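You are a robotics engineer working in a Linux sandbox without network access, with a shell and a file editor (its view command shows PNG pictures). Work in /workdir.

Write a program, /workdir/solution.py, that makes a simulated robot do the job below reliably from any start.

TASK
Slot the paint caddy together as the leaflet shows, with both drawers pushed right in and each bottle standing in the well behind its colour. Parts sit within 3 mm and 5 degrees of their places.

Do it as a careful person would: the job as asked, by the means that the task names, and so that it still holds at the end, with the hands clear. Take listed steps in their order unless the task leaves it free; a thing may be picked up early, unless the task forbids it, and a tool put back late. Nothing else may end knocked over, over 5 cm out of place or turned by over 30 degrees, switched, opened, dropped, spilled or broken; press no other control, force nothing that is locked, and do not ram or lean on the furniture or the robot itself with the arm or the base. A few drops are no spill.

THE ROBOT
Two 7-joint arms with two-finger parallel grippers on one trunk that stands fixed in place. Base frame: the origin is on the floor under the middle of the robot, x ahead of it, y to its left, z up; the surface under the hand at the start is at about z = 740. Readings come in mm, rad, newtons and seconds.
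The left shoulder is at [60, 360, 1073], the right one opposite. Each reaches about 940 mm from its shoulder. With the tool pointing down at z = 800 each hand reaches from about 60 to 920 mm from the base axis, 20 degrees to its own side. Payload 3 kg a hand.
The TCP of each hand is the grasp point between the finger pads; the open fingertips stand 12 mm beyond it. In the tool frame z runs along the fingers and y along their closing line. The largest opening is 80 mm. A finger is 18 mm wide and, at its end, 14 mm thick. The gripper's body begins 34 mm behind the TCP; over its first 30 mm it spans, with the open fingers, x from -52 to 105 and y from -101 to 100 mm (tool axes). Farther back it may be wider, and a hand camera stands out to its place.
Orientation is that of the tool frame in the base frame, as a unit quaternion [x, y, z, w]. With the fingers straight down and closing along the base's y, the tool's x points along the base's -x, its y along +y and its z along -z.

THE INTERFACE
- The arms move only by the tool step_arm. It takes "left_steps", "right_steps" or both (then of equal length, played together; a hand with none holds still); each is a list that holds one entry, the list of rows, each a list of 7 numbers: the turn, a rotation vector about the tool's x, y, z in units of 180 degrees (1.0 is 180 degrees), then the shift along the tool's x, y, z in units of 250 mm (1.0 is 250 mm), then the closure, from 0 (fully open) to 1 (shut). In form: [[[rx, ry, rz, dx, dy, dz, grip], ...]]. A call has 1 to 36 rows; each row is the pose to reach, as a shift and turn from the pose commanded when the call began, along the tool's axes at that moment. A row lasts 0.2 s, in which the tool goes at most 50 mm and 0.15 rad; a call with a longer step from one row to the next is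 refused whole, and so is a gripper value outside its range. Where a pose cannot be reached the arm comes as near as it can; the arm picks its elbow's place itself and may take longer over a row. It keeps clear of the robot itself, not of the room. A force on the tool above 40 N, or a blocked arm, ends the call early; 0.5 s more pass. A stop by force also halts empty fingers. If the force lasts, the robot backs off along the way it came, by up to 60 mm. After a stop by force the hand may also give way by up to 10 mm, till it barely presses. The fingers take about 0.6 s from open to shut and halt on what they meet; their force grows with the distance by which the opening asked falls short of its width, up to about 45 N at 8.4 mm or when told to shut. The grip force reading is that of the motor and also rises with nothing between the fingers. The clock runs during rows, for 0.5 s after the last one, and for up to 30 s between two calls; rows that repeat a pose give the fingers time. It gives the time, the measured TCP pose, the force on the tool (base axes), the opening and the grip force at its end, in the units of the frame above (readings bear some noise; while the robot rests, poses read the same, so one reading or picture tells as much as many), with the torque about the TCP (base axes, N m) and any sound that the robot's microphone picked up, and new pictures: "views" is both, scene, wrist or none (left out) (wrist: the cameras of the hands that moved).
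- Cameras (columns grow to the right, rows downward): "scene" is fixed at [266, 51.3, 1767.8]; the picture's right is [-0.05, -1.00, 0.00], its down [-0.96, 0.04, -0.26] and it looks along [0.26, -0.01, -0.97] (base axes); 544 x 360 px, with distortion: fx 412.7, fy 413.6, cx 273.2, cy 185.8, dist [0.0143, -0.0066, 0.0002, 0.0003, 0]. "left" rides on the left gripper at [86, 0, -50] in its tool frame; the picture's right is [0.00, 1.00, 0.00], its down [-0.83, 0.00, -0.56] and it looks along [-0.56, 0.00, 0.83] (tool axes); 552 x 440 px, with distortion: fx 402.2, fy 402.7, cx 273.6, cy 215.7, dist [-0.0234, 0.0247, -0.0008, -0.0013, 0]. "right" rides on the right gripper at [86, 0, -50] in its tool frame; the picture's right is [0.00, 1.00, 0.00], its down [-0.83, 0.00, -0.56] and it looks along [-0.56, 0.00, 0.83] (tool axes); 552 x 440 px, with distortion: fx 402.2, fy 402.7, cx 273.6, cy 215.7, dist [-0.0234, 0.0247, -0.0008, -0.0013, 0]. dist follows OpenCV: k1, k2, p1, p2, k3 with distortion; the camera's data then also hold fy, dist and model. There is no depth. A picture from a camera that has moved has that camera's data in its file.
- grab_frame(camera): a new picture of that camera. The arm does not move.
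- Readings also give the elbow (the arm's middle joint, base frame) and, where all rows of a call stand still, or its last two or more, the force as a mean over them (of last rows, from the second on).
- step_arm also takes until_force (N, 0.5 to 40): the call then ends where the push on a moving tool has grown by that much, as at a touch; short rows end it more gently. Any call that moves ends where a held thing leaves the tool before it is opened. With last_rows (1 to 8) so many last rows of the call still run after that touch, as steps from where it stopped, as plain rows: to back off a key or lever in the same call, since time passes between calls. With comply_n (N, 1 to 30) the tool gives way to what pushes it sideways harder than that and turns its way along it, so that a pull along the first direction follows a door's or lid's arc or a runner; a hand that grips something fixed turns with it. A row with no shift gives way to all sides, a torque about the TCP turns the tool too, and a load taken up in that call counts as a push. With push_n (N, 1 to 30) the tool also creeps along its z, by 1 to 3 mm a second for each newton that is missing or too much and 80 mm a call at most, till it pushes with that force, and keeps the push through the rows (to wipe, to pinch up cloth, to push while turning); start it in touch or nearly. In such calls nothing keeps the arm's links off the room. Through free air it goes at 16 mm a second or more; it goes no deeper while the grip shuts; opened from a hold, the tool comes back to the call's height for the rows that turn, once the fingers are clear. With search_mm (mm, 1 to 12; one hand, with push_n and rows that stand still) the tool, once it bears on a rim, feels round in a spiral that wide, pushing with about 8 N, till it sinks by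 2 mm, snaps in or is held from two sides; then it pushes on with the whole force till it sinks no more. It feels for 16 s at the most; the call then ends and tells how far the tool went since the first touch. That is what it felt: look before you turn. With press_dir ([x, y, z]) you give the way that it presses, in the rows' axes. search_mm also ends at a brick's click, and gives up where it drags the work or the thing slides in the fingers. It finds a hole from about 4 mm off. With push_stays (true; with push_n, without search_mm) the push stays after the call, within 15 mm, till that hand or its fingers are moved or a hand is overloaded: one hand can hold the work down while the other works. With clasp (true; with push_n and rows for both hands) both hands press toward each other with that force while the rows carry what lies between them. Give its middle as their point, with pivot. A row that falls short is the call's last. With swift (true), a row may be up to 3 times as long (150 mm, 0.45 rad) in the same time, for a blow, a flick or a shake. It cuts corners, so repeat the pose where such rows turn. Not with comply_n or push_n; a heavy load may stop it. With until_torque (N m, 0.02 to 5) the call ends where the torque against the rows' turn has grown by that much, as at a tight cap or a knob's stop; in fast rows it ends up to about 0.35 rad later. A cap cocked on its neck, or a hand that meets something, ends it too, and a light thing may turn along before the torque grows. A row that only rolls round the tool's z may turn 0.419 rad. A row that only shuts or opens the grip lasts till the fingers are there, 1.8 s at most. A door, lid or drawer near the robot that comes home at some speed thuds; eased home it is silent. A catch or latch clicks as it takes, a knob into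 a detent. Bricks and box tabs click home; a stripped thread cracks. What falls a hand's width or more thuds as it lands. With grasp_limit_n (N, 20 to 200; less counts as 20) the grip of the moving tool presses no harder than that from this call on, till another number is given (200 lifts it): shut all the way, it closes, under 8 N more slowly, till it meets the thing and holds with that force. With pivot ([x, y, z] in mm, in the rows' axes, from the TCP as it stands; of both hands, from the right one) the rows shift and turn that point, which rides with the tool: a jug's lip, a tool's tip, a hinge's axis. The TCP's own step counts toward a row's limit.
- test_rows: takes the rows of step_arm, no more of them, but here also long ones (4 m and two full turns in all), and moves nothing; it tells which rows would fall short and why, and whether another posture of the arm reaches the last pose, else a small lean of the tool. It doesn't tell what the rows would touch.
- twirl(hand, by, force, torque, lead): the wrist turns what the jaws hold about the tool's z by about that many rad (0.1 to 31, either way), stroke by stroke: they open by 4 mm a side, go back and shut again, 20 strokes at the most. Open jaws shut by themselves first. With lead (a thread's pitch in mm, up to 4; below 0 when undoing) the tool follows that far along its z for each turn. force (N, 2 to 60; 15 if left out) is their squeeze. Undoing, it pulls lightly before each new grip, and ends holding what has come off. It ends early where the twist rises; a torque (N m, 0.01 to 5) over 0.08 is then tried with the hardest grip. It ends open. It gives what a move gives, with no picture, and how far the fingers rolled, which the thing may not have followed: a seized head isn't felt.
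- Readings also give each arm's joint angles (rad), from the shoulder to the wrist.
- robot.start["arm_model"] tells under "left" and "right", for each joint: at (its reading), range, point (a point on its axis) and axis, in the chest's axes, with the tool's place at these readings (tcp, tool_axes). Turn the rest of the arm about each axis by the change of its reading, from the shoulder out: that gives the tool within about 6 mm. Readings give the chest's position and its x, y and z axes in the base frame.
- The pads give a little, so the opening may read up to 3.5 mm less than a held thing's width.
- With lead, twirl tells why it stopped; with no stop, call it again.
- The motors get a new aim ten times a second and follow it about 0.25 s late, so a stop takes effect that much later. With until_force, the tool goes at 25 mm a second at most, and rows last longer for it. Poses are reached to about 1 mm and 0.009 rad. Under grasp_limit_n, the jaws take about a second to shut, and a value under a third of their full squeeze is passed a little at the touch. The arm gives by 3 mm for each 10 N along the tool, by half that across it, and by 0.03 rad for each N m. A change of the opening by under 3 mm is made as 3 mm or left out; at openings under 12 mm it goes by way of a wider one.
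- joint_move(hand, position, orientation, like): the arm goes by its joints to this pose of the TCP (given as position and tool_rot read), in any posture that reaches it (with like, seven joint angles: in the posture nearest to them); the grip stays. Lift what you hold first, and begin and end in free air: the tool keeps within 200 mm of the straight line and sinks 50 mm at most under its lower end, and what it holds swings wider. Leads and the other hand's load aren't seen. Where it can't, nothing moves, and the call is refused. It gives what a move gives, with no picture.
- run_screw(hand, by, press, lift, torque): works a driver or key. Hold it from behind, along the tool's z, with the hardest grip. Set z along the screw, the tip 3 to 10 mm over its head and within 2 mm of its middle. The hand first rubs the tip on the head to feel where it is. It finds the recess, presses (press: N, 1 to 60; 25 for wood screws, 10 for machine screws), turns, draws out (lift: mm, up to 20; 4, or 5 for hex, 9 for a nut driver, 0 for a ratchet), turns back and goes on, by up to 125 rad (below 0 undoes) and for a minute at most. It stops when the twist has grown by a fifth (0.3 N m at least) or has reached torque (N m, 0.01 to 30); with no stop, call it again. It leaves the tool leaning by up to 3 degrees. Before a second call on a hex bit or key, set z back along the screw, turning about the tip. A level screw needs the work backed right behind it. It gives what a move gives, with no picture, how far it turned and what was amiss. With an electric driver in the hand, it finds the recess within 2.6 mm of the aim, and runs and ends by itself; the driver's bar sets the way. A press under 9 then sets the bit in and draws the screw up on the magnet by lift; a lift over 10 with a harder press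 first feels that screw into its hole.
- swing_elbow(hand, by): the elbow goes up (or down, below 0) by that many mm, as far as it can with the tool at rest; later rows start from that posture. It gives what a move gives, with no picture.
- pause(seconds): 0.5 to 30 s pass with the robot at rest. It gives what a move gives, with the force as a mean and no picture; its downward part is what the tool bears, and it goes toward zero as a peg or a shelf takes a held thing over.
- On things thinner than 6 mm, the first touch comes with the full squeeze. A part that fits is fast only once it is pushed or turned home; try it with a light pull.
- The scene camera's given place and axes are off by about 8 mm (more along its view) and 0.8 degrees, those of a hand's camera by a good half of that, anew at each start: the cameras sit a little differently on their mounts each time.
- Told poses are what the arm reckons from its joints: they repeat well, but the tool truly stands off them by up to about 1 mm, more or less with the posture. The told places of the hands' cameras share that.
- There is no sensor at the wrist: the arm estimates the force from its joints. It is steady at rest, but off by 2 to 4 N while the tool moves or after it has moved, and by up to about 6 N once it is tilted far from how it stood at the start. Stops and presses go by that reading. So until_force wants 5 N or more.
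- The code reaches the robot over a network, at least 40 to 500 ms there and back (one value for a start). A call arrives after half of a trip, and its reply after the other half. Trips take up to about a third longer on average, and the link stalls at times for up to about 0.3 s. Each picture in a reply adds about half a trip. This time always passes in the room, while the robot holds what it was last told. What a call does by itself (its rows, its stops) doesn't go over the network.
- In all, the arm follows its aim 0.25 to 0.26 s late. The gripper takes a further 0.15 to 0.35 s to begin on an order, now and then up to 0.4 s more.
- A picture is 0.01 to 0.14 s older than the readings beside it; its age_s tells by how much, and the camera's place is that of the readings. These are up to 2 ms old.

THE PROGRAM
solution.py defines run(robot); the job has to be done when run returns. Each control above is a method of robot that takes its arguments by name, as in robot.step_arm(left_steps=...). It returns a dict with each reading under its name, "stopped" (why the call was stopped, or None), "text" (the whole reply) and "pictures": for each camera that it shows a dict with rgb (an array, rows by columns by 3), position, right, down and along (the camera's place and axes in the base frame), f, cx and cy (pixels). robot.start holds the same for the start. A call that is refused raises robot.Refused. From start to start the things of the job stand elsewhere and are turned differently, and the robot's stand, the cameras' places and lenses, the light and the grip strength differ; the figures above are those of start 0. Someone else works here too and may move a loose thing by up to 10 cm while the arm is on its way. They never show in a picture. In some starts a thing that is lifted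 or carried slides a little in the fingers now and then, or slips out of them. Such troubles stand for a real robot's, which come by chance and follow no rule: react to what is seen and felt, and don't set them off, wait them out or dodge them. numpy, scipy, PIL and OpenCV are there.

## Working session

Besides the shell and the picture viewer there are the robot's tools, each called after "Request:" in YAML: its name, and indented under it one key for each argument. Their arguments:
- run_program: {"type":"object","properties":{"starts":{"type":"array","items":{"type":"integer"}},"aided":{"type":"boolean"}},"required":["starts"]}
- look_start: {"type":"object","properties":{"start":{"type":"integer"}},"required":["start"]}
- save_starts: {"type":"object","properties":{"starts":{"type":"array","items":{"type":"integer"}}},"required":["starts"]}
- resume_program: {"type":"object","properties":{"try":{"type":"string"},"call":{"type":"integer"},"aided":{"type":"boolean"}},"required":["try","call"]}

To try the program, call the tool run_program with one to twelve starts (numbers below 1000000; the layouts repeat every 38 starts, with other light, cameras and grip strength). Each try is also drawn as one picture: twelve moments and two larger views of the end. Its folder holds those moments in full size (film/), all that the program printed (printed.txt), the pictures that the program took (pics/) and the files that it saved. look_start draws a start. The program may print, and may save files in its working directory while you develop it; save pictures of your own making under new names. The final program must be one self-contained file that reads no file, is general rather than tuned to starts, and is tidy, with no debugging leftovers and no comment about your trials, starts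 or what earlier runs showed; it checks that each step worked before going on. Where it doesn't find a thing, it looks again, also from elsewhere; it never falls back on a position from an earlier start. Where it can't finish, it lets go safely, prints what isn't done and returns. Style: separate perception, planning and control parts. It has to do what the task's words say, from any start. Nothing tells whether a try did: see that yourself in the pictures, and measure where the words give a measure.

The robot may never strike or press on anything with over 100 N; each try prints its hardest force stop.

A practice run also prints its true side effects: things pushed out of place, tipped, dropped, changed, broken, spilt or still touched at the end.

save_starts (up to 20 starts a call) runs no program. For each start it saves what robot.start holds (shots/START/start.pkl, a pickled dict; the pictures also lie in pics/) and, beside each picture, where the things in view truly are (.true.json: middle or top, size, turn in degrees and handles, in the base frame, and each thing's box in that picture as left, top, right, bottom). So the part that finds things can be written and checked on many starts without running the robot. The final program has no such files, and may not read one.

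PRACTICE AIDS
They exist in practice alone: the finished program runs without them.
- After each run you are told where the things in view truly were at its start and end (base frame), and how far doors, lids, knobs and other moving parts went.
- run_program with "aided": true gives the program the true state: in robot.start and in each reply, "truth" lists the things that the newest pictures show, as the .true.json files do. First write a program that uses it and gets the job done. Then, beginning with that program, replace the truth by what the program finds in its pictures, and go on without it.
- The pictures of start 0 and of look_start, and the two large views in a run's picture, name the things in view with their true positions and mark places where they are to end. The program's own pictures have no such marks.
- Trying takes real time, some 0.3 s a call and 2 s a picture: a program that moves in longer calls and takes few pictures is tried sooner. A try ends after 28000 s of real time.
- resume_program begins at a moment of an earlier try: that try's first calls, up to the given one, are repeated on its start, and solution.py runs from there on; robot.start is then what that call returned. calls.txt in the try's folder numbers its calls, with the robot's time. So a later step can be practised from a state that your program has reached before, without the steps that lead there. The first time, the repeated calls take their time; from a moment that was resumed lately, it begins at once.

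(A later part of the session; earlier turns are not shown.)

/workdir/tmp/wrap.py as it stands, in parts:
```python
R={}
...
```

View /workdir/tmp/last.png

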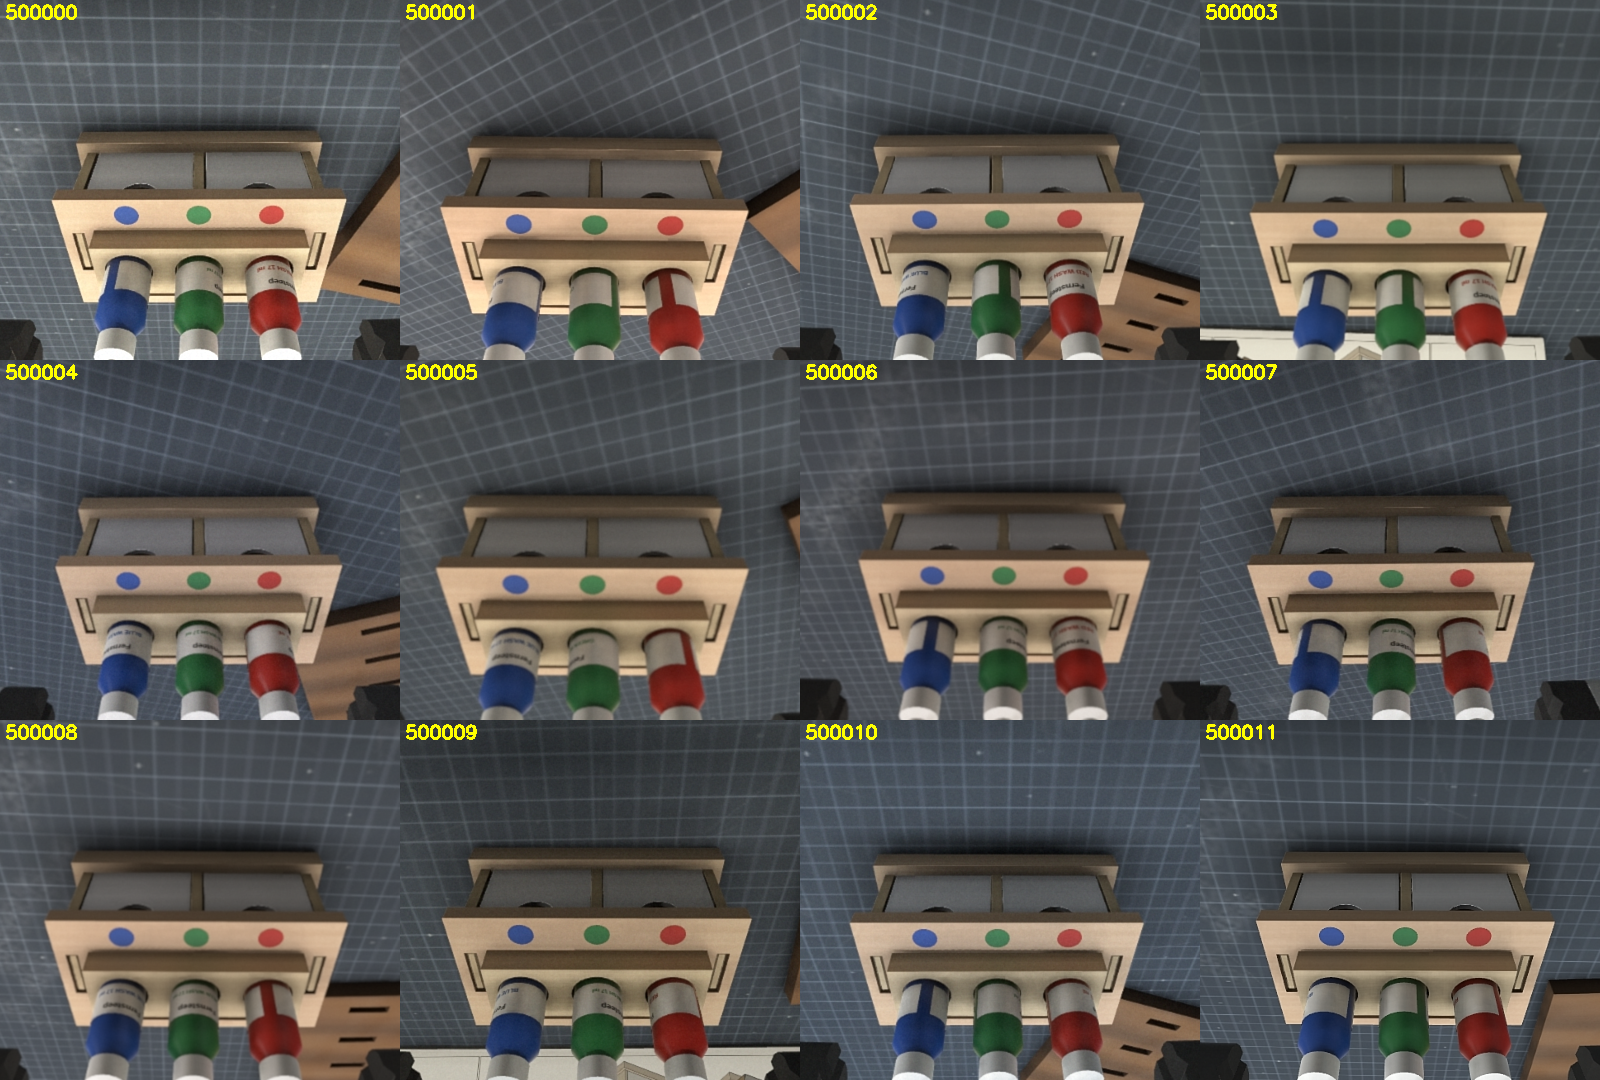

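```bash
cd /workdir && cat > dev/measure.py <<'E'
"""Worst offset of the listed true end places from the nominal ones (inputs are rounded to 1 mm, 1 degree)."""
import numpy as np
N={'s':[(x,-4,30) for x in(-66,0,66)],'k':[(0,33,30)],'t':[(0,0,63)],'d':[(x,-3,29) for x in(-33,33)],
   'r':[(-38,-4,100)],'g':[(0,-4,100)],'b':[(38,-4,100)]}
def measure(name,text):
    items=[t.split() for t in text.split(';')]
    bx,by,bz,yaw=map(float,items[0]); a=np.radians(yaw); R=np.array([[np.cos(a),np.sin(a),0],[-np.sin(a),np.cos(a),0],[0,0,1]])
    worst=(0,'');ang=0
    for k,*v in items[1:]:
        p=R@(np.array(v[:3],float)-(bx,by,bz)); worst=max(worst,(np.linalg.norm(p-np.array(N[k]),axis=1).min(),k))
        if len(v)>3:
            per=360 if k in'td' else 180
            ang=max(ang,abs((float(v[3])-yaw-(90 if k=='s' else 0)+per/2)%per-per/2))
    print(name,len(items)-1,'of 10 listed; worst %.1f mm (%s), %.0f deg'%(*worst,ang))
E
python - <<'E'
import sys; sys.path.insert(0,'/workdir/dev')
from measure import measure
D={0:"524 1 748 -89;s 520 1 778 -179;s 519 66 778 1;s 521 -65 778 2;k 557 1 778 -89;t 524 1 812 -89;d 521 -32 777 -89;d 520 34 777 -89;r 520 38 849;g 521 1 849;b 521 -37 849",
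1:"666 -25 748 -118;s 632 -82 778 -28;k 695 -41 778 -118;t 666 -25 811 -118;r 681 10 848;g 663 -23 848;b 645 -58 848",
2:"485 79 748 -76;s 482 78 778 14;s 465 142 778 14;s 498 14 778 14;k 518 87 778 -76;t 486 79 811 -76;d 474 110 777 -76;d 491 46 777 -76;r 473 115 848;g 483 77 848;b 492 41 848",
3:"664 -100 748 -89;s 661 -100 778 -179;s 660 -34 778 1;s 662 -166 778 -179;k 698 -99 778 -89;t 665 -100 811 -89;d 662 -133 777 -89",
4:"502 62 748 -75;s 498 62 778 -165;s 481 125 778 16;s 516 -2 778 16;k 534 71 778 -75;t 503 63 812 -75;d 490 93 777 -75;d 508 30 777 -75;r 489 98 849;g 499 62 849;b 509 25 849",
5:"648 -23 748 -104;s 660 42 778 166;k 680 -31 778 -104;t 649 -23 812 -104;d 637 -54 777 -104;d 653 10 777 -104;r 654 16 849;g 645 -21 849;b 635 -59 849",
6:"626 -9 748 -93;s 623 -8 778 -3;s 626 57 778 -3;s 619 -74 778 -3;k 660 -10 778 -93;t 627 -8 812 -93;d 622 -41 777 -93;d 625 24 777 -93;r 625 30 849;g 623 -9 849;b 622 -47 849",
7:"503 -81 748 -105;s 500 -80 778 -16;s 517 -16 778 -15;s 483 -143 778 -15;k 536 -89 778 -105;t 504 -81 812 -105;d 492 -112 777 -105;d 509 -48 777 -106;r 510 -43 849;g 501 -80 849;b 490 -117 849",
8:"425 100 748 -88;s 420 166 778 -178;k 459 101 778 -88;t 426 100 811 -88;r 421 138 848;g 422 99 848;b 423 61 848",
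9:"664 -100 748 -91;s 661 -99 778 -1;s 662 -33 778 -1;s 659 -165 778 179;k 698 -100 778 -91;t 665 -99 812 -91;d 662 -66 777 -91;d 661 -132 777 -91;g 662 -98 849",
10:"586 18 748 -90;s 583 84 778 0;k 620 19 778 90;t 587 19 812 -90;r 582 57 848;g 583 19 848;b 583 -20 849",
11:"487 0 748 -89;s 483 -1 778 -180;s 485 -66 778 1;s 482 65 778 1;k 521 0 778 -89;t 488 -1 812 -89;d 485 -33 777 -89;d 483 33 777 -89;r 483 37 848;g 484 -1 848;b 485 -39 848"}
for k,v in D.items(): measure(500000+k,v)
E
```

```text
500000 10 of 10 listed; worst 1.5 mm (r), 1 deg
500001 6 of 10 listed; worst 1.4 mm (b), 0 deg
500002 10 of 10 listed; worst 2.1 mm (g), 0 deg
500003 6 of 10 listed; worst 1.2 mm (s), 0 deg
500004 10 of 10 listed; worst 1.7 mm (t), 1 deg
500005 8 of 10 listed; worst 1.7 mm (g), 0 deg
500006 10 of 10 listed; worst 2.2 mm (b), 0 deg
500007 10 of 10 listed; worst 2.1 mm (g), 1 deg
500008 6 of 10 listed; worst 1.3 mm (r), 0 deg
500009 8 of 10 listed; worst 3.0 mm (g), 0 deg
500010 6 of 10 listed; worst 1.7 mm (t), 0 deg
500011 10 of 10 listed; worst 1.7 mm (t), 1 deg
```

Request:
run_program:
  starts: [500012,500013,500014,500015,500016,500017,500018,500019,500020,500021,500022,500023]

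```text
start 500012: the program ran to its end; ended at 619 s after 312 calls; force stops 0; side effects: none; picture: runs/048_start500012/film.png
truly, at the start (base frame, mm): slotted caddy base middle [669.0, -67.0, 748.0], turned -10.0 degrees; short upright panel middle [602.0, 105.0, 778.0], turned -67.0 degrees; short upright panel middle [641.0, 121.0, 778.0], turned -67.0 degrees; short upright panel middle [679.0, 137.0, 778.0], turned -67.0 degrees; long back panel middle [718.0, 153.0, 778.0], turned -67.0 degrees; caddy top middle [739.0, -317.0, 751.0], turned -77.0 degrees; small caddy drawer middle [496.0, -185.0, 761.0], turned 180.0 degrees; small caddy drawer middle [573.0, -428.0, 761.0], turned -76.0 degrees; sealed red wash middle [686.0, -167.0, 779.0], turned -160.0 degrees; sealed green wash middle [530.0, -66.0, 779.0], turned 165.0 degrees; sealed blue wash middle [784.0, -121.0, 779.0], turned -105.0 degrees; pink mould half middle [580.0, 360.0, 749.0], turned -97.0 degrees; clamp bar middle [680.0, 325.0, 745.0], turned -87.0 degrees; panel holder middle [660.0, 129.0, 748.0], turned -67.0 degrees; mould clamp base middle [625.0, 540.0, 774.0], turned -90.0 degrees; brass thumb nut middle [739.0, 505.0, 747.0], turned 90.0 degrees
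truly, at the end (base frame, mm): slotted caddy base middle [502.0, 22.0, 748.0], turned -89.0 degrees; short upright panel middle [498.0, 22.0, 778.0], turned -179.0 degrees; short upright panel middle [496.0, 88.0, 778.0], turned 2.0 degrees; short upright panel middle [500.0, -44.0, 778.0], turned 2.0 degrees; long back panel middle [535.0, 23.0, 778.0], turned -89.0 degrees; caddy top middle [502.0, 22.0, 812.0], turned -89.0 degrees; small caddy drawer middle [498.0, 55.0, 777.0], turned -88.0 degrees; sealed red wash middle [498.0, 60.0, 848.0], turned -64.0 degrees; mould clamp base middle [625.0, 540.0, 774.0], turned -90.0 degrees; model barrel middle [475.0, -765.0, 752.0], turned -90.0 degrees; blue mould half middle [580.0, 710.0, 749.0], turned -85.0 degrees
red bottle: the red bottle has slipped out of the fingers
The caddy is put together.

start 500013: the program ran to its end; ended at 485 s after 268 calls; force stops 0; side effects: none; picture: runs/048_start500013/film.png
truly, at the start (base frame, mm): slotted caddy base middle [693.0, 59.0, 748.0], turned 88.0 degrees; short upright panel middle [626.0, 324.0, 778.0], turned -103.0 degrees; short upright panel middle [667.0, 314.0, 778.0], turned -103.0 degrees; short upright panel middle [708.0, 305.0, 778.0], turned -103.0 degrees; long back panel middle [749.0, 295.0, 778.0], turned -103.0 degrees; caddy top middle [767.0, -189.0, 751.0], turned -94.0 degrees; small caddy drawer middle [568.0, -93.0, 761.0], turned -76.0 degrees; small caddy drawer middle [628.0, -230.0, 761.0], turned -89.0 degrees; sealed red wash middle [778.0, 96.0, 779.0], turned -165.0 degrees; sealed green wash middle [702.0, 179.0, 779.0], turned 45.0 degrees; sealed blue wash middle [522.0, 48.0, 779.0],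 turned -77.0 degrees; panel holder middle [687.0, 309.0, 748.0], turned -103.0 degrees; pink mould half middle [630.0, 560.0, 749.0], turned -97.0 degrees
truly, at the end (base frame, mm): slotted caddy base middle [503.0, 157.0, 748.0], turned -136.0 degrees; short upright panel middle [501.0, 160.0, 778.0], turned -46.0 degrees; short upright panel middle [548.0, 205.0, 778.0], turned -46.0 degrees; short upright panel middle [453.0, 115.0, 778.0], turned -47.0 degrees; long back panel middle [527.0, 133.0, 778.0], turned -136.0 degrees; caddy top middle [504.0, 157.0, 812.0], turned -137.0 degrees; small caddy drawer middle [477.0, 137.0, 777.0], turned -136.0 degrees; small caddy drawer middle [525.0, 182.0, 777.0], turned -137.0 degrees; sealed red wash middle [529.0, 187.0, 848.0], turned -125.0 degrees; sealed green wash middle [501.0, 161.0, 848.0], turned 80.0 degrees; sealed blue wash middle [474.0, 133.0, 849.0], turned 148.0 degrees; model barrel middle [525.0, -565.0, 752.0], turned -90.0 degrees; brown box left front ear middle [514.0, -664.0, 741.0], turned to -0.0 degrees (shut 90.0, open 0.0); figurine middle [615.0, -555.0, 753.0], turned -75.0 degrees; brown box left side middle [601.0, -664.0, 741.0], turned to -0.0 degrees (shut 90.0, open 0.0); brown box inner wall middle [462.0, -765.0, 741.0], turned to -0.0 degrees (shut 90.0, open 0.0)
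truly, parts that move: brown box left front ear turns from 90 (shut) to 0 (open) degrees: -0 at the start, -0 to -0 on the way, -0 at the end; brown box left side turns from 90 (shut) to 0 (open) degrees: -0 at the start, -0 to -0 on the way, -0 at the end; brown box inner wall turns from 90 (shut) to 0 (open) degrees: -0 at the start, -0 to -0 on the way, -0 at the end; brown box left back ear turns from 90 (shut) to 0 (open) degrees: 0 at the start, 0 to 0 on the way, 0 at the end
The caddy is put together.

start 500014: the program ran to its end; ended at 482 s after 261 calls; force stops 0; side effects: none; picture: runs/048_start500014/film.png
truly, at the start (base frame, mm): slotted caddy base middle [723.0, -113.0, 748.0], turned -88.0 degrees; short upright panel middle [606.0, 134.0, 778.0], turned -90.0 degrees; short upright panel middle [648.0, 134.0, 778.0], turned -90.0 degrees; short upright panel middle [690.0, 134.0, 778.0], turned -90.0 degrees; long back panel middle [732.0, 135.0, 778.0], turned -90.0 degrees; caddy top middle [766.0, -425.0, 751.0], turned -82.0 degrees; small caddy drawer middle [539.0, -273.0, 761.0], turned 33.0 degrees; small caddy drawer middle [624.0, -436.0, 761.0], turned 173.0 degrees; sealed red wash middle [807.0, -80.0, 779.0], turned -28.0 degrees; sealed blue wash middle [630.0, 20.0, 779.0], turned 137.0 degrees; panel holder middle [669.0, 134.0, 748.0], turned -90.0 degrees; pink mould half middle [630.0, 360.0, 749.0], turned -97.0 degrees; clamp bar middle [730.0, 325.0, 745.0], turned -87.0 degrees; paint caddy leaflet middle [971.0, -152.0, 873.0], turned -92.0 degrees
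truly, at the end (base frame, mm): slotted caddy base middle [703.0, -79.0, 748.0], turned -61.0 degrees; short upright panel middle [700.0, -81.0, 778.0], turned -152.0 degrees; short upright panel middle [668.0, -23.0, 778.0], turned 29.0 degrees; short upright panel middle [732.0, -138.0, 778.0], turned -151.0 degrees; long back panel middle [733.0, -63.0, 778.0], turned -61.0 degrees; caddy top middle [704.0, -79.0, 812.0], turned -61.0 degrees; small caddy drawer middle [717.0, -109.0, 777.0], turned -61.0 degrees; sealed red wash middle [682.0, -47.0, 848.0], turned -100.0 degrees; sealed green wash middle [700.0, -80.0, 848.0], turned 157.0 degrees; sealed blue wash middle [719.0, -114.0, 848.0], turned 3.0 degrees
truly, parts that move: brown box left back ear turns from 90 (shut) to 0 (open) degrees: 0 at the start, 0 to 0 on the way, 0 at the end; brown box left lid wing turns from 90 (shut) to 0 (open) degrees: 0 at the start, 0 to 0 on the way, 0 at the end
The caddy is put together.

start 500015: the program ran to its end; ended at 485 s after 281 calls; force stops 0; side effects: none; picture: runs/048_start500015/film.png
truly, at the start (base frame, mm): slotted caddy base middle [731.0, -90.0, 748.0], turned -92.0 degrees; short upright panel middle [576.0, 145.0, 778.0], turned -85.0 degrees; short upright panel middle [618.0, 149.0, 778.0], turned -85.0 degrees; short upright panel middle [659.0, 153.0, 778.0], turned -85.0 degrees; long back panel middle [701.0, 157.0, 778.0], turned -85.0 degrees; caddy top middle [571.0, -47.0, 751.0], turned 58.0 degrees; small caddy drawer middle [611.0, -236.0, 761.0], turned -4.0 degrees; small caddy drawer middle [749.0, -367.0, 761.0], turned -82.0 degrees; sealed red wash middle [787.0, -249.0, 779.0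], turned 22.0 degrees; sealed green wash middle [809.0, -65.0, 779.0], turned -80.0 degrees; sealed blue wash middle [819.0, -296.0, 779.0], turned 159.0 degrees; panel holder middle [638.0, 151.0, 748.0], turned -85.0 degrees; pink mould half middle [680.0, 410.0, 749.0], turned -97.0 degrees; clamp bar middle [780.0, 375.0, 745.0], turned -87.0 degrees
truly, at the end (base frame, mm): slotted caddy base middle [644.0, -81.0, 748.0], turned -104.0 degrees; short upright panel middle [656.0, -16.0, 778.0], turned -14.0 degrees; short upright panel middle [625.0, -144.0, 778.0], turned -14.0 degrees; long back panel middle [677.0, -89.0, 778.0], turned -104.0 degrees; caddy top middle [645.0, -81.0, 812.0], turned -104.0 degrees; small caddy drawer middle [649.0, -49.0, 777.0], turned -104.0 degrees; small caddy drawer middle [633.0, -112.0, 777.0], turned -104.0 degrees; sealed red wash middle [650.0, -42.0, 849.0], turned 99.0 degrees; sealed blue wash middle [632.0, -116.0, 849.0], turned -171.0 degrees; pink mould half middle [680.0, 410.0, 749.0], turned -97.0 degrees; model barrel middle [575.0, -715.0, 752.0], turned -90.0 degrees
The caddy is put together.

start 500016: the program ran to its end; ended at 486 s after 283 calls; force stops 0; side effects: none; picture: runs/048_start500016/film.png
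truly, at the start (base frame, mm): slotted caddy base middle [709.0, -35.0, 748.0], turned -125.0 degrees; short upright panel middle [588.0, 193.0, 778.0], turned -91.0 degrees; short upright panel middle [630.0, 192.0, 778.0], turned -91.0 degrees; short upright panel middle [672.0, 191.0, 778.0], turned -91.0 degrees; long back panel middle [714.0, 191.0, 778.0], turned -91.0 degrees; caddy top middle [757.0, -300.0, 751.0], turned 84.0 degrees; small caddy drawer middle [657.0, -173.0, 761.0], turned 89.0 degrees; small caddy drawer middle [476.0, -287.0, 761.0], turned -108.0 degrees; sealed green wash middle [811.0, 250.0, 779.0], turned 56.0 degrees; sealed blue wash middle [656.0, 84.0, 779.0], turned -87.0 degrees; panel holder middle [651.0, 192.0, 748.0], turned -91.0 degrees; paint caddy leaflet middle [929.0, -30.0, 873.0], turned -90.0 degrees; pink mould half middle [580.0, 460.0, 749.0], turned -97.0 degrees; clamp bar middle [680.0, 425.0, 745.0], turned -87.0 degrees
truly, at the end (base frame, mm): slotted caddy base middle [664.0, -41.0, 748.0], turned -91.0 degrees; short upright panel middle [660.0, -41.0, 778.0], turned -1.0 degrees; short upright panel middle [662.0, 25.0, 778.0], turned -1.0 degrees; short upright panel middle [658.0, -107.0, 778.0], turned -1.0 degrees; long back panel middle [697.0, -42.0, 778.0], turned -91.0 degrees; caddy top middle [664.0, -41.0, 812.0], turned -91.0 degrees; small caddy drawer middle [660.0, -74.0, 777.0], turned -91.0 degrees; small caddy drawer middle [661.0, -8.0, 777.0], turned -91.0 degrees; sealed red wash middle [661.0, -4.0, 849.0], turned 0.0 degrees; sealed green wash middle [660.0, -42.0, 848.0], turned -35.0 degrees; sealed blue wash middle [660.0, -80.0, 849.0], turned -82.0 degrees; model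 barrel middle [475.0, -665.0, 752.0], turned -90.0 degrees; figurine middle [565.0, -655.0, 753.0], turned -75.0 degrees; clamp bar middle [680.0, 425.0, 745.0], turned -87.0 degrees; brown box left front ear middle [464.0, -764.0, 741.0], turned to -0.0 degrees (shut 90.0, open 0.0)
truly, parts that move: brown box left front ear turns from 90 (shut) to 0 (open) degrees: -0 at the start, -0 to -0 on the way, -0 at the end; brown box left side turns from 90 (shut) to 0 (open) degrees: -0 at the start, -0 to -0 on the way, -0 at the end
The caddy is put together.

start 500017: the program ran to its end; ended at 659 s after 390 calls; force stops 0; side effects: none; picture: runs/048_start500017/film.png
truly, at the start (base frame, mm): slotted caddy base middle [687.0, 65.0, 748.0], turned -167.0 degrees; short upright panel middle [651.0, 281.0, 778.0], turned -106.0 degrees; short upright panel middle [691.0, 269.0, 778.0], turned -106.0 degrees; short upright panel middle [732.0, 258.0, 778.0], turned -106.0 degrees; long back panel middle [772.0, 246.0, 778.0], turned -106.0 degrees; caddy top middle [756.0, -121.0, 751.0], turned -84.0 degrees; small caddy drawer middle [620.0, -104.0, 761.0], turned 18.0 degrees; small caddy drawer middle [526.0, -240.0, 761.0], turned 37.0 degrees; sealed red wash middle [474.0, 20.0, 779.0], turned -99.0 degrees; sealed green wash middle [570.0, 118.0, 779.0], turned -77.0 degrees; sealed blue wash middle [521.0, -67.0, 779.0], turned 47.0 degrees; pink mould half middle [580.0, 510.0, 749.0], turned -97.0 degrees; clamp bar middle [680.0, 475.0, 745.0], turned -87.0 degrees; panel holder middle [711.0, 264.0, 748.0], turned -106.0 degrees
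truly, at the end (base frame, mm): slotted caddy base middle [682.0, 62.0, 748.0], turned -91.0 degrees; short upright panel middle [679.0, 62.0, 778.0], turned -1.0 degrees; short upright panel middle [680.0, 128.0, 778.0], turned -1.0 degrees; short upright panel middle [677.0, -4.0, 778.0], turned -1.0 degrees; caddy top middle [683.0, 62.0, 812.0], turned -91.0 degrees; small caddy drawer middle [680.0, 95.0, 777.0], turned -91.0 degrees; small caddy drawer middle [679.0, 29.0, 777.0], turned -91.0 degrees; sealed red wash middle [679.0, 99.0, 848.0], turned -43.0 degrees; sealed green wash middle [678.0, 61.0, 848.0], turned -168.0 degrees; sealed blue wash middle [679.0, 23.0, 848.0], turned -79.0 degrees; model barrel middle [475.0, -615.0, 752.0], turned -90.0 degrees; pink mould half middle [580.0, 510.0, 749.0], turned -97.0 degrees; figurine middle [565.0, -605.0, 753.0], turned -75.0 degrees; brown box left front ear middle [464.0, -715.0, 741.0], turned to -0.0 degrees (shut 90.0, open 0.0); model altar middle [655.0, -610.0, 750.0], turned -99.0 degrees; clamp bar middle [680.0, 475.0, 745.0], turned -87.0 degrees
truly, parts that move: brown box left front ear turns from 90 (shut) to 0 (open) degrees: -0 at the start, -0 to -0 on the way, -0 at the end; brown box left side turns from 90 (shut) to 0 (open) degrees: -0 at the start, -0 to -0 on the way, -0 at the end
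clearing round the base: the top has been moved
red bottle: the red bottle has slipped out of the fingers
The caddy is put together.

start 500018: the program ran to its end; ended at 564 s after 296 calls; force stops 0; side effects: none; picture: runs/048_start500018/film.png
truly, at the start (base frame, mm): slotted caddy base middle [566.0, -77.0, 748.0], turned 74.0 degrees; short upright panel middle [602.0, 156.0, 778.0], turned -95.0 degrees; short upright panel middle [643.0, 152.0, 778.0], turned -95.0 degrees; short upright panel middle [685.0, 148.0, 778.0], turned -95.0 degrees; long back panel middle [727.0, 144.0, 778.0], turned -95.0 degrees; caddy top middle [697.0, -302.0, 751.0], turned 5.0 degrees; small caddy drawer middle [567.0, -226.0, 761.0], turned 86.0 degrees; small caddy drawer middle [435.0, -271.0, 761.0], turned 29.0 degrees; sealed red wash middle [702.0, -163.0, 779.0], turned 35.0 degrees; sealed green wash middle [708.0, -63.0, 779.0], turned -72.0 degrees; sealed blue wash middle [776.0, 23.0, 779.0], turned 76.0 degrees; panel holder middle [664.0, 150.0, 748.0], turned -95.0 degrees; pink mould half middle [580.0, 410.0, 749.0], turned -97.0 degrees; clamp bar middle [680.0, 375.0, 745.0], turned -87.0 degrees; paint caddy leaflet middle [929.0, -80.0, 873.0], turned -90.0 degrees; fresh square cast middle [950.0, -470.0, 746.0], turned 84.0 degrees
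truly, at the end (base frame, mm): slotted caddy base middle [583.0, -81.0, 748.0], turned -103.0 degrees; short upright panel middle [595.0, -16.0, 778.0], turned -13.0 degrees; long back panel middle [616.0, -89.0, 778.0], turned -103.0 degrees; caddy top middle [584.0, -81.0, 811.0], turned -103.0 degrees; sealed red wash middle [590.0, -43.0, 848.0], turned 97.0 degrees; sealed green wash middle [581.0, -80.0, 848.0], turned -143.0 degrees; sealed blue wash middle [572.0, -118.0, 848.0], turned 153.0 degrees; pink mould half middle [580.0, 410.0, 749.0], turned -97.0 degrees; model barrel middle [475.0, -715.0, 752.0], turned -90.0 degrees; figurine middle [565.0, -705.0, 753.0], turned -75.0 degrees; clamp bar middle [680.0, 375.0, 745.0], turned -87.0 degrees
truly, parts that move: brown box left side turns from 90 (shut) to 0 (open) degrees: -0 at the start, -0 to -0 on the way, -0 at the end
The caddy is put together.

start 500019: the program ran to its end; ended at 561 s after 288 calls; force stops 0; side effects: none; picture: runs/048_start500019/film.png
truly, at the start (base frame, mm): slotted caddy base middle [809.0, 132.0, 748.0], turned -61.0 degrees; short upright panel middle [685.0, 317.0, 778.0], turned -88.0 degrees; short upright panel middle [727.0, 318.0, 778.0], turned -88.0 degrees; short upright panel middle [769.0, 320.0, 778.0], turned -88.0 degrees; long back panel middle [810.0, 321.0, 778.0], turned -88.0 degrees; caddy top middle [912.0, -238.0, 751.0], turned -47.0 degrees; small caddy drawer middle [719.0, -68.0, 761.0], turned 171.0 degrees; small caddy drawer middle [607.0, -186.0, 761.0], turned -78.0 degrees; sealed red wash middle [797.0, -113.0, 779.0], turned 154.0 degrees; sealed green wash middle [670.0, 31.0, 779.0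], turned 140.0 degrees; sealed blue wash middle [847.0, -1.0, 779.0], turned -25.0 degrees; pink mould half middle [680.0, 560.0, 749.0], turned -97.0 degrees
truly, at the end (base frame, mm): slotted caddy base middle [543.0, 163.0, 748.0], turned -44.0 degrees; short upright panel middle [493.0, 206.0, 778.0], turned 47.0 degrees; long back panel middle [566.0, 187.0, 778.0], turned -44.0 degrees; caddy top middle [543.0, 164.0, 811.0], turned -44.0 degrees; sealed green wash middle [540.0, 160.0, 848.0], turned 93.0 degrees; sealed blue wash middle [568.0, 135.0, 848.0], turned -54.0 degrees; model barrel middle [575.0, -565.0, 752.0], turned -90.0 degrees; brown box left front ear middle [564.0, -664.0, 741.0], turned to -0.0 degrees (shut 90.0, open 0.0); figurine middle [665.0, -555.0, 753.0], turned -75.0 degrees; pink mould half middle [680.0, 560.0, 749.0], turned -97.0 degrees
truly, parts that move: brown box left front ear turns from 90 (shut) to 0 (open) degrees: -0 at the start, -0 to -0 on the way, -0 at the end; brown box left side turns from 90 (shut) to 0 (open) degrees: -0 at the start, -0 to -0 on the way, -0 at the end; brown box left back ear turns from 90 (shut) to 0 (open) degrees: 0 at the start, 0 to 0 on the way, 0 at the end
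The caddy is put together.

start 500020: the program ran to its end; ended at 502 s after 290 calls; force stops 0; side effects: none; picture: runs/048_start500020/film.png
truly, at the start (base frame, mm): slotted caddy base middle [667.0, -28.0, 748.0], turned 16.0 degrees; short upright panel middle [584.0, 209.0, 778.0], turned -75.0 degrees; short upright panel middle [625.0, 219.0, 778.0], turned -75.0 degrees; short upright panel middle [666.0, 230.0, 778.0], turned -75.0 degrees; long back panel middle [706.0, 241.0, 778.0], turned -75.0 degrees; caddy top middle [816.0, -338.0, 751.0], turned -35.0 degrees; small caddy drawer middle [582.0, -157.0, 761.0], turned 86.0 degrees; small caddy drawer middle [571.0, -312.0, 761.0], turned -110.0 degrees; sealed red wash middle [780.0, -145.0, 779.0], turned -26.0 degrees; sealed green wash middle [792.0, -28.0, 779.0], turned 140.0 degrees; sealed blue wash middle [724.0, -148.0, 779.0], turned -175.0 degrees; panel holder middle [645.0, 225.0, 748.0], turned -75.0 degrees; pink mould half middle [580.0, 460.0, 749.0], turned -97.0 degrees
truly, at the end (base frame, mm): slotted caddy base middle [666.0, 21.0, 748.0], turned -73.0 degrees; short upright panel middle [662.0, 20.0, 778.0], turned -163.0 degrees; short upright panel middle [643.0, 83.0, 778.0], turned 17.0 degrees; short upright panel middle [681.0, -43.0, 778.0], turned -163.0 degrees; long back panel middle [698.0, 31.0, 778.0], turned -73.0 degrees; small caddy drawer middle [672.0, -11.0, 777.0], turned -73.0 degrees; small caddy drawer middle [653.0, 51.0, 777.0], turned -73.0 degrees; sealed red wash middle [652.0, 57.0, 849.0], turned 80.0 degrees; sealed green wash middle [663.0, 20.0, 849.0], turned 67.0 degrees; sealed blue wash middle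 [674.0, -16.0, 849.0], turned -9.0 degrees; pink mould half middle [580.0, 460.0, 749.0], turned -97.0 degrees; model barrel middle [475.0, -665.0, 752.0], turned -90.0 degrees; figurine middle [565.0, -655.0, 753.0], turned -75.0 degrees; mould clamp base middle [625.0, 640.0, 774.0], turned -90.0 degrees; brown box left front ear middle [464.0, -764.0, 741.0], turned to -0.0 degrees (shut 90.0, open 0.0)
truly, parts that move: brown box left front ear turns from 90 (shut) to 0 (open) degrees: -0 at the start, -0 to -0 on the way, -0 at the end
The caddy is put together.

start 500021: the program ran to its end; ended at 664 s after 335 calls; force stops 0; side effects: none; picture: runs/048_start500021/film.png
truly, at the start (base frame, mm): slotted caddy base middle [655.0, -26.0, 748.0], turned -115.0 degrees; short upright panel middle [593.0, 174.0, 778.0], turned -64.0 degrees; short upright panel middle [631.0, 192.0, 778.0], turned -64.0 degrees; short upright panel middle [668.0, 210.0, 778.0], turned -64.0 degrees; long back panel middle [706.0, 229.0, 778.0], turned -64.0 degrees; caddy top middle [713.0, -205.0, 751.0], turned 92.0 degrees; small caddy drawer middle [561.0, -177.0, 761.0], turned -17.0 degrees; small caddy drawer middle [603.0, -269.0, 761.0], turned -78.0 degrees; sealed red wash middle [465.0, -289.0, 779.0], turned -127.0 degrees; sealed green wash middle [422.0, 134.0, 779.0], turned -85.0 degrees; sealed blue wash middle [466.0, -153.0, 779.0], turned -34.0 degrees; panel holder middle [649.0, 201.0, 748.0], turned -64.0 degrees; pink mould half middle [580.0, 460.0, 749.0], turned -97.0 degrees; clamp bar middle [680.0, 425.0, 745.0], turned -87.0 degrees
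truly, at the end (base frame, mm): slotted caddy base middle [664.0, -19.0, 748.0], turned -91.0 degrees; short upright panel middle [661.0, -19.0, 778.0], turned -1.0 degrees; short upright panel middle [662.0, 47.0, 778.0], turned -1.0 degrees; short upright panel middle [660.0, -85.0, 778.0], turned 0.0 degrees; long back panel middle [698.0, -20.0, 778.0], turned -91.0 degrees; caddy top middle [665.0, -19.0, 812.0], turned -91.0 degrees; small caddy drawer middle [661.0, -51.0, 777.0], turned -91.0 degrees; model barrel middle [475.0, -665.0, 752.0], turned -90.0 degrees; figurine middle [565.0, -655.0, 753.0], turned -75.0 degrees; brown box left front ear middle [464.0, -764.0, 741.0], turned to -0.0 degrees (shut 90.0, open 0.0)
truly, parts that move: brown box left front ear turns from 90 (shut) to 0 (open) degrees: -0 at the start, -0 to -0 on the way, -0 at the end
first drawer: the drawer has slipped out of the fingers
second drawer: the drawer has slipped out of the fingers
The caddy is put together.

start 500022: the program ran to its end; ended at 616 s after 284 calls; force stops 0; side effects: none; picture: runs/048_start500022/film.png
truly, at the start (base frame, mm): slotted caddy base middle [622.0, -43.0, 748.0], turned -3.0 degrees; short upright panel middle [605.0, 221.0, 778.0], turned -99.0 degrees; short upright panel middle [647.0, 214.0, 778.0], turned -99.0 degrees; short upright panel middle [688.0, 208.0, 778.0], turned -99.0 degrees; long back panel middle [729.0, 201.0, 778.0], turned -99.0 degrees; caddy top middle [770.0, -317.0, 751.0], turned 2.0 degrees; small caddy drawer middle [605.0, -175.0, 761.0], turned 11.0 degrees; small caddy drawer middle [591.0, -269.0, 761.0], turned -70.0 degrees; sealed red wash middle [801.0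, -73.0, 779.0], turned -77.0 degrees; sealed green wash middle [816.0, 54.0, 779.0], turned 13.0 degrees; sealed blue wash middle [743.0, -93.0, 779.0], turned -95.0 degrees; panel holder middle [667.0, 211.0, 748.0], turned -99.0 degrees; pink mould half middle [630.0, 460.0, 749.0], turned -97.0 degrees; clamp bar middle [730.0, 425.0, 745.0], turned -87.0 degrees
truly, at the end (base frame, mm): slotted caddy base middle [586.0, -20.0, 748.0], turned -88.0 degrees; short upright panel middle [585.0, -85.0, 778.0], turned 2.0 degrees; long back panel middle [620.0, -18.0, 778.0], turned -88.0 degrees; caddy top middle [587.0, -19.0, 811.0], turned -88.0 degrees; sealed green wash middle [583.0, -20.0, 848.0], turned -60.0 degrees; sealed blue wash middle [585.0, -58.0, 848.0], turned 52.0 degrees; model barrel middle [525.0, -665.0, 752.0], turned -90.0 degrees; pink mould half middle [630.0, 460.0, 749.0], turned -97.0 degrees; figurine middle [615.0, -655.0, 753.0], turned -75.0 degrees
The caddy is put together.

start 500023: the program ran to its end; ended at 325 s after 164 calls; force stops 11, the hardest at 54 N; side effects: caddy back is still touched; picture: runs/048_start500023/film.png
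truly, at the start (base frame, mm): slotted caddy base middle [700.0, -13.0, 748.0], turned -120.0 degrees; short upright panel middle [552.0, 228.0, 778.0], turned -96.0 degrees; short upright panel middle [594.0, 224.0, 778.0], turned -96.0 degrees; short upright panel middle [636.0, 220.0, 778.0], turned -96.0 degrees; long back panel middle [678.0, 216.0, 778.0], turned -96.0 degrees; caddy top middle [739.0, -313.0, 751.0], turned 102.0 degrees; small caddy drawer middle [548.0, -186.0, 761.0], turned -168.0 degrees; small caddy drawer middle [565.0, -279.0, 761.0], turned -71.0 degrees; sealed red wash middle [748.0, 124.0, 779.0], turned 172.0 degrees; sealed green wash middle [577.0, -68.0, 779.0], turned -131.0 degrees; sealed blue wash middle [799.0, -138.0, 779.0], turned -73.0 degrees; panel holder middle [615.0, 222.0, 748.0], turned -96.0 degrees; clamp bar middle [680.0, 425.0, 745.0], turned -87.0 degrees; pink mould half middle [580.0, 460.0, 749.0], turned -97.0 degrees; sealed casting stone tub middle [950.0, 305.0, 813.0], turned -98.0 degrees
truly, at the end (base frame, mm): slotted caddy base middle [448.0, 89.0, 748.0], turned -40.0 degrees; short upright panel middle [523.0, 124.0, 743.0], turned 133.0 degrees; short upright panel middle [569.0, 67.0, 743.0], turned -51.0 degrees; short upright panel middle [518.0, 269.0, 753.0], turned -31.0 degrees; long back panel middle [373.0, 481.0, 1046.0], turned -177.0 degrees; caddy top middle [739.0, -313.0, 751.0], turned 102.0 degrees; small caddy drawer middle [548.0, -186.0, 761.0], turned -168.0 degrees; small caddy drawer middle [565.0, -279.0, 761.0], turned -71.0 degrees; sealed red wash middle [748.0, 124.0, 779.0], turned 172.0 degrees; sealed green wash middle [577.0, -68.0, 779.0], turned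 -131.0 degrees; sealed blue wash middle [799.0, -138.0, 779.0], turned -73.0 degrees; pink mould half middle [580.0, 460.0, 749.0], turned -97.0 degrees; model barrel middle [475.0, -665.0, 752.0], turned -90.0 degrees; figurine middle [565.0, -655.0, 753.0], turned -75.0 degrees; clamp bar middle [680.0, 425.0, 745.0], turned -87.0 degrees; brown box left front ear middle [464.0, -765.0, 741.0], turned to -0.0 degrees (shut 90.0, open 0.0)
truly, parts that move: brown box left front ear turns from 90 (shut) to 0 (open) degrees: -0 at the start, -0 to -0 on the way, -0 at the end
back panel: the left hand did not get where it was sent
back panel: the left hand did not get where it was sent
back panel: the left hand did not get where it was sent
back panel: the left hand did not get where it was sent
back panel: the left hand did not get where it was sent
back panel: the left hand did not get where it was sent
back panel: the left hand did not get where it was sent
back panel: the left hand did not get where it was sent
putting away: the left hand did not get where it was sent
putting away: the left hand did not get where it was sent
putting away: the left hand did not get where it was sent
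Not done: back panel, top, first drawer, second drawer, blue bottle, green bottle, red bottle, last check
```

View /workdir/runs/048_start500023/film.png

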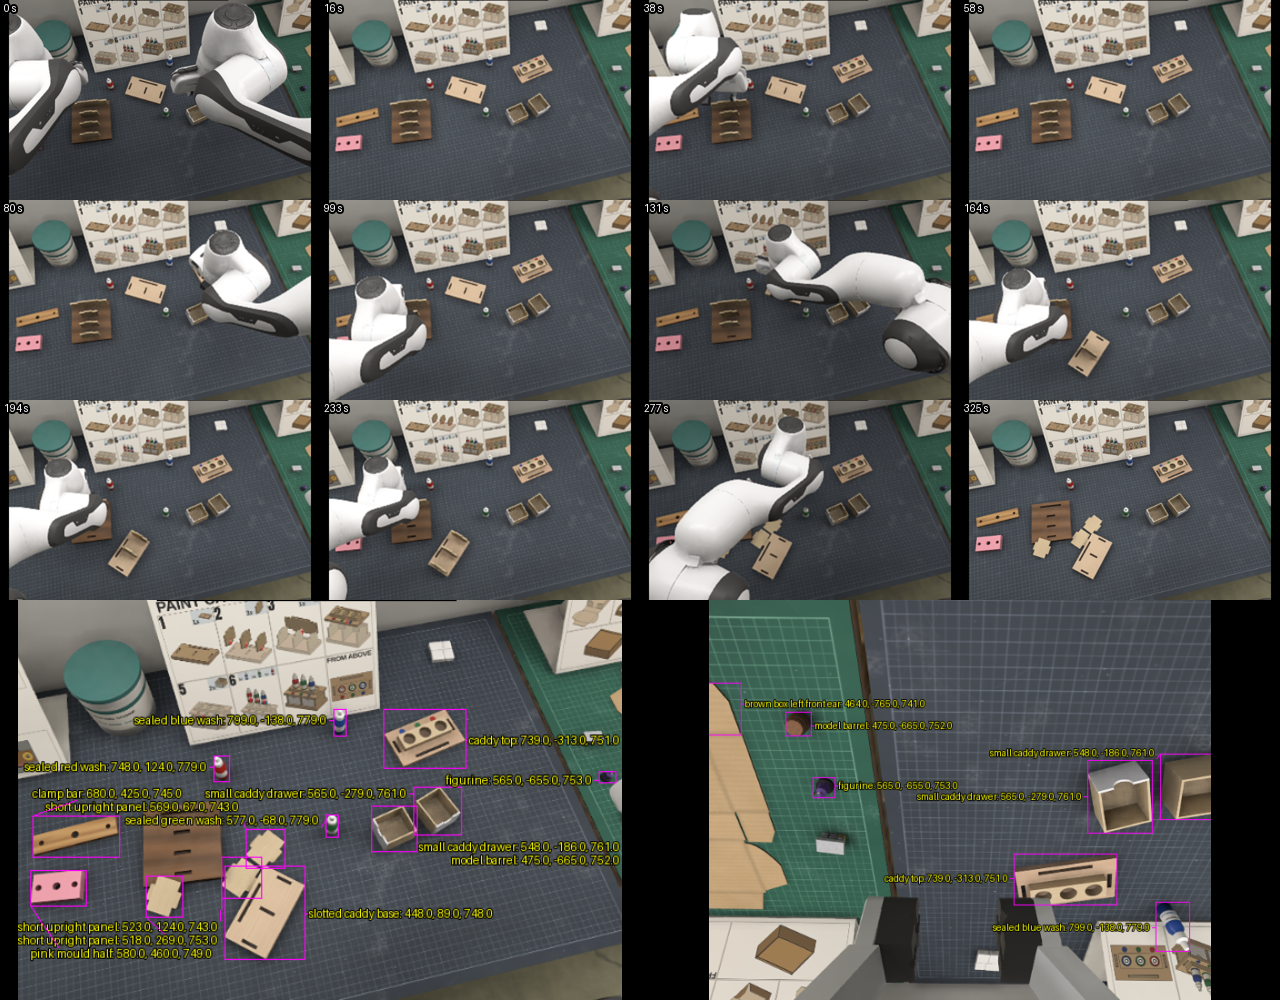

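```bash
cd /workdir && sed -n 100,170p runs/048_start500023/calls.txt | cut -c1-160 | paste - - - | column -t -s$'\t' ; ls runs/048_start500023/pics | grep png | tail -14 | tr '\n' ' '; cat dev/build.py
```

```text
135_left.png 139_left.png 142_left.png 148_left.png 154_left.png 158_left.png 163_left.png 167_left.png 172_left.png 176_left.png 181_left.png 185_left.png 189_left.png 194_left.png # build.py [run call [extra.py]] : dev build, optionally resuming
import sys,glob,pickle,base64,zlib
src=''.join(open(f).read() for f in sorted(glob.glob('/workdir/src/*.py'))); hooks=open('/workdir/dev/hooks.py').read()
a=[x for x in sys.argv[1:] if not x.endswith('.py')]; extra=''.join(open(x).read() for x in sys.argv[1:] if x.endswith('.py'))
if a:
    rec=pickle.load(open(glob.glob(f'/workdir/runs/{a[0]}*')[0]+'/rec.pkl','rb')); n=int(a[1]); enc=lambda o:base64.b64encode(zlib.compress(pickle.dumps(o)))
    st=rec['states'].get(n) or [v[13] for v in rec['views'] if v[2]==n][0]
    hooks=hooks.replace('RESUME = None',f'RESUME = ({n},{enc(st)},{enc(rec["static"])})')
open('/workdir/solution.py','w').write(src+hooks+extra)
bash: column: command not found
```

```bash
cd /workdir && sed -n 120,170p runs/048_start500023/calls.txt | cut -c1-200; python - <<'E'
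import glob,json,numpy as np,cv2
fs=sorted(glob.glob('/workdir/runs/048_start500023/pics/*.json'))[-6:]
for f in fs: print(f.split('/')[-1], {k:v for k,v in json.load(open(f)).items() if k in('position','along','right')})
ims=[cv2.imread(f.replace('json','png')) for f in fs[-3:]]
film=[cv2.resize(cv2.imread(f),(552,440)) for f in sorted(glob.glob('/workdir/runs/048_start500023/film/*'))[-3:]]
cv2.imwrite('/workdir/tmp/a.png',np.vstack([np.hstack(ims),np.hstack(film)]))
E
```

```text
120 239.9 s grab_frame
121 243.3 s step_arm
122 244.7 s step_arm
123 246.0 s step_arm
124 249.1 s step_arm
125 249.4 s grab_frame
126 252.7 s step_arm
127 254.2 s step_arm
128 257.7 s step_arm
129 258.0 s grab_frame
130 261.7 s step_arm
131 263.1 s step_arm
132 264.4 s step_arm
133 264.8 s grab_frame
134 268.5 s step_arm
135 269.9 s step_arm
136 271.2 s step_arm
137 271.5 s grab_frame
138 275.2 s step_arm
139 276.7 s step_arm
140 278.2 s step_arm
141 278.5 s grab_frame
142 282.3 s step_arm
143 283.7 s step_arm
144 285.1 s step_arm
145 285.4 s grab_frame
146 289.2 s step_arm
147 290.6 s step_arm
148 292.0 s step_arm
149 292.3 s grab_frame
150 296.1 s step_arm
151 297.5 s step_arm
152 298.9 s step_arm
153 299.2 s grab_frame
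154 302.9 s step_arm
155 304.4 s step_arm
156 305.7 s step_arm
157 306.0 s grab_frame
158 309.8 s step_arm
159 311.2 s step_arm
160 312.5 s step_arm
161 312.8 s grab_frame
162 316.6 s step_arm
163 323.4 s step_arm
164 324.8 s joint_move
172_left.json {'position': [603.6, 6.6, 936.9], 'right': [0.4982, 0.8671, -0.002], 'along': [0.4851, -0.2806, -0.8283]}
176_left.json {'position': [602.6, 6.9, 936.8], 'right': [0.4969, 0.8677, -0.0043], 'along': [0.489, -0.2842, -0.8248]}
181_left.json {'position': [603.0, 6.8, 937.2], 'right': [0.5041, 0.8637, 0.0005], 'along': [0.4842, -0.2821, -0.8282]}
185_left.json {'position': [602.5, 6.0, 936.9], 'right': [0.4955, 0.8686, 0.0007], 'along': [0.488, -0.2779, -0.8275]}
189_left.json {'position': [602.7, 5.8, 937.2], 'right': [0.4997, 0.8662, 0.0037], 'along': [0.486, -0.2768, -0.8289]}
194_left.json {'position': [602.7, 7.0, 937.4], 'right': [0.4991, 0.8665, -0.0026], 'along': [0.4847, -0.2817, -0.8281]}
```

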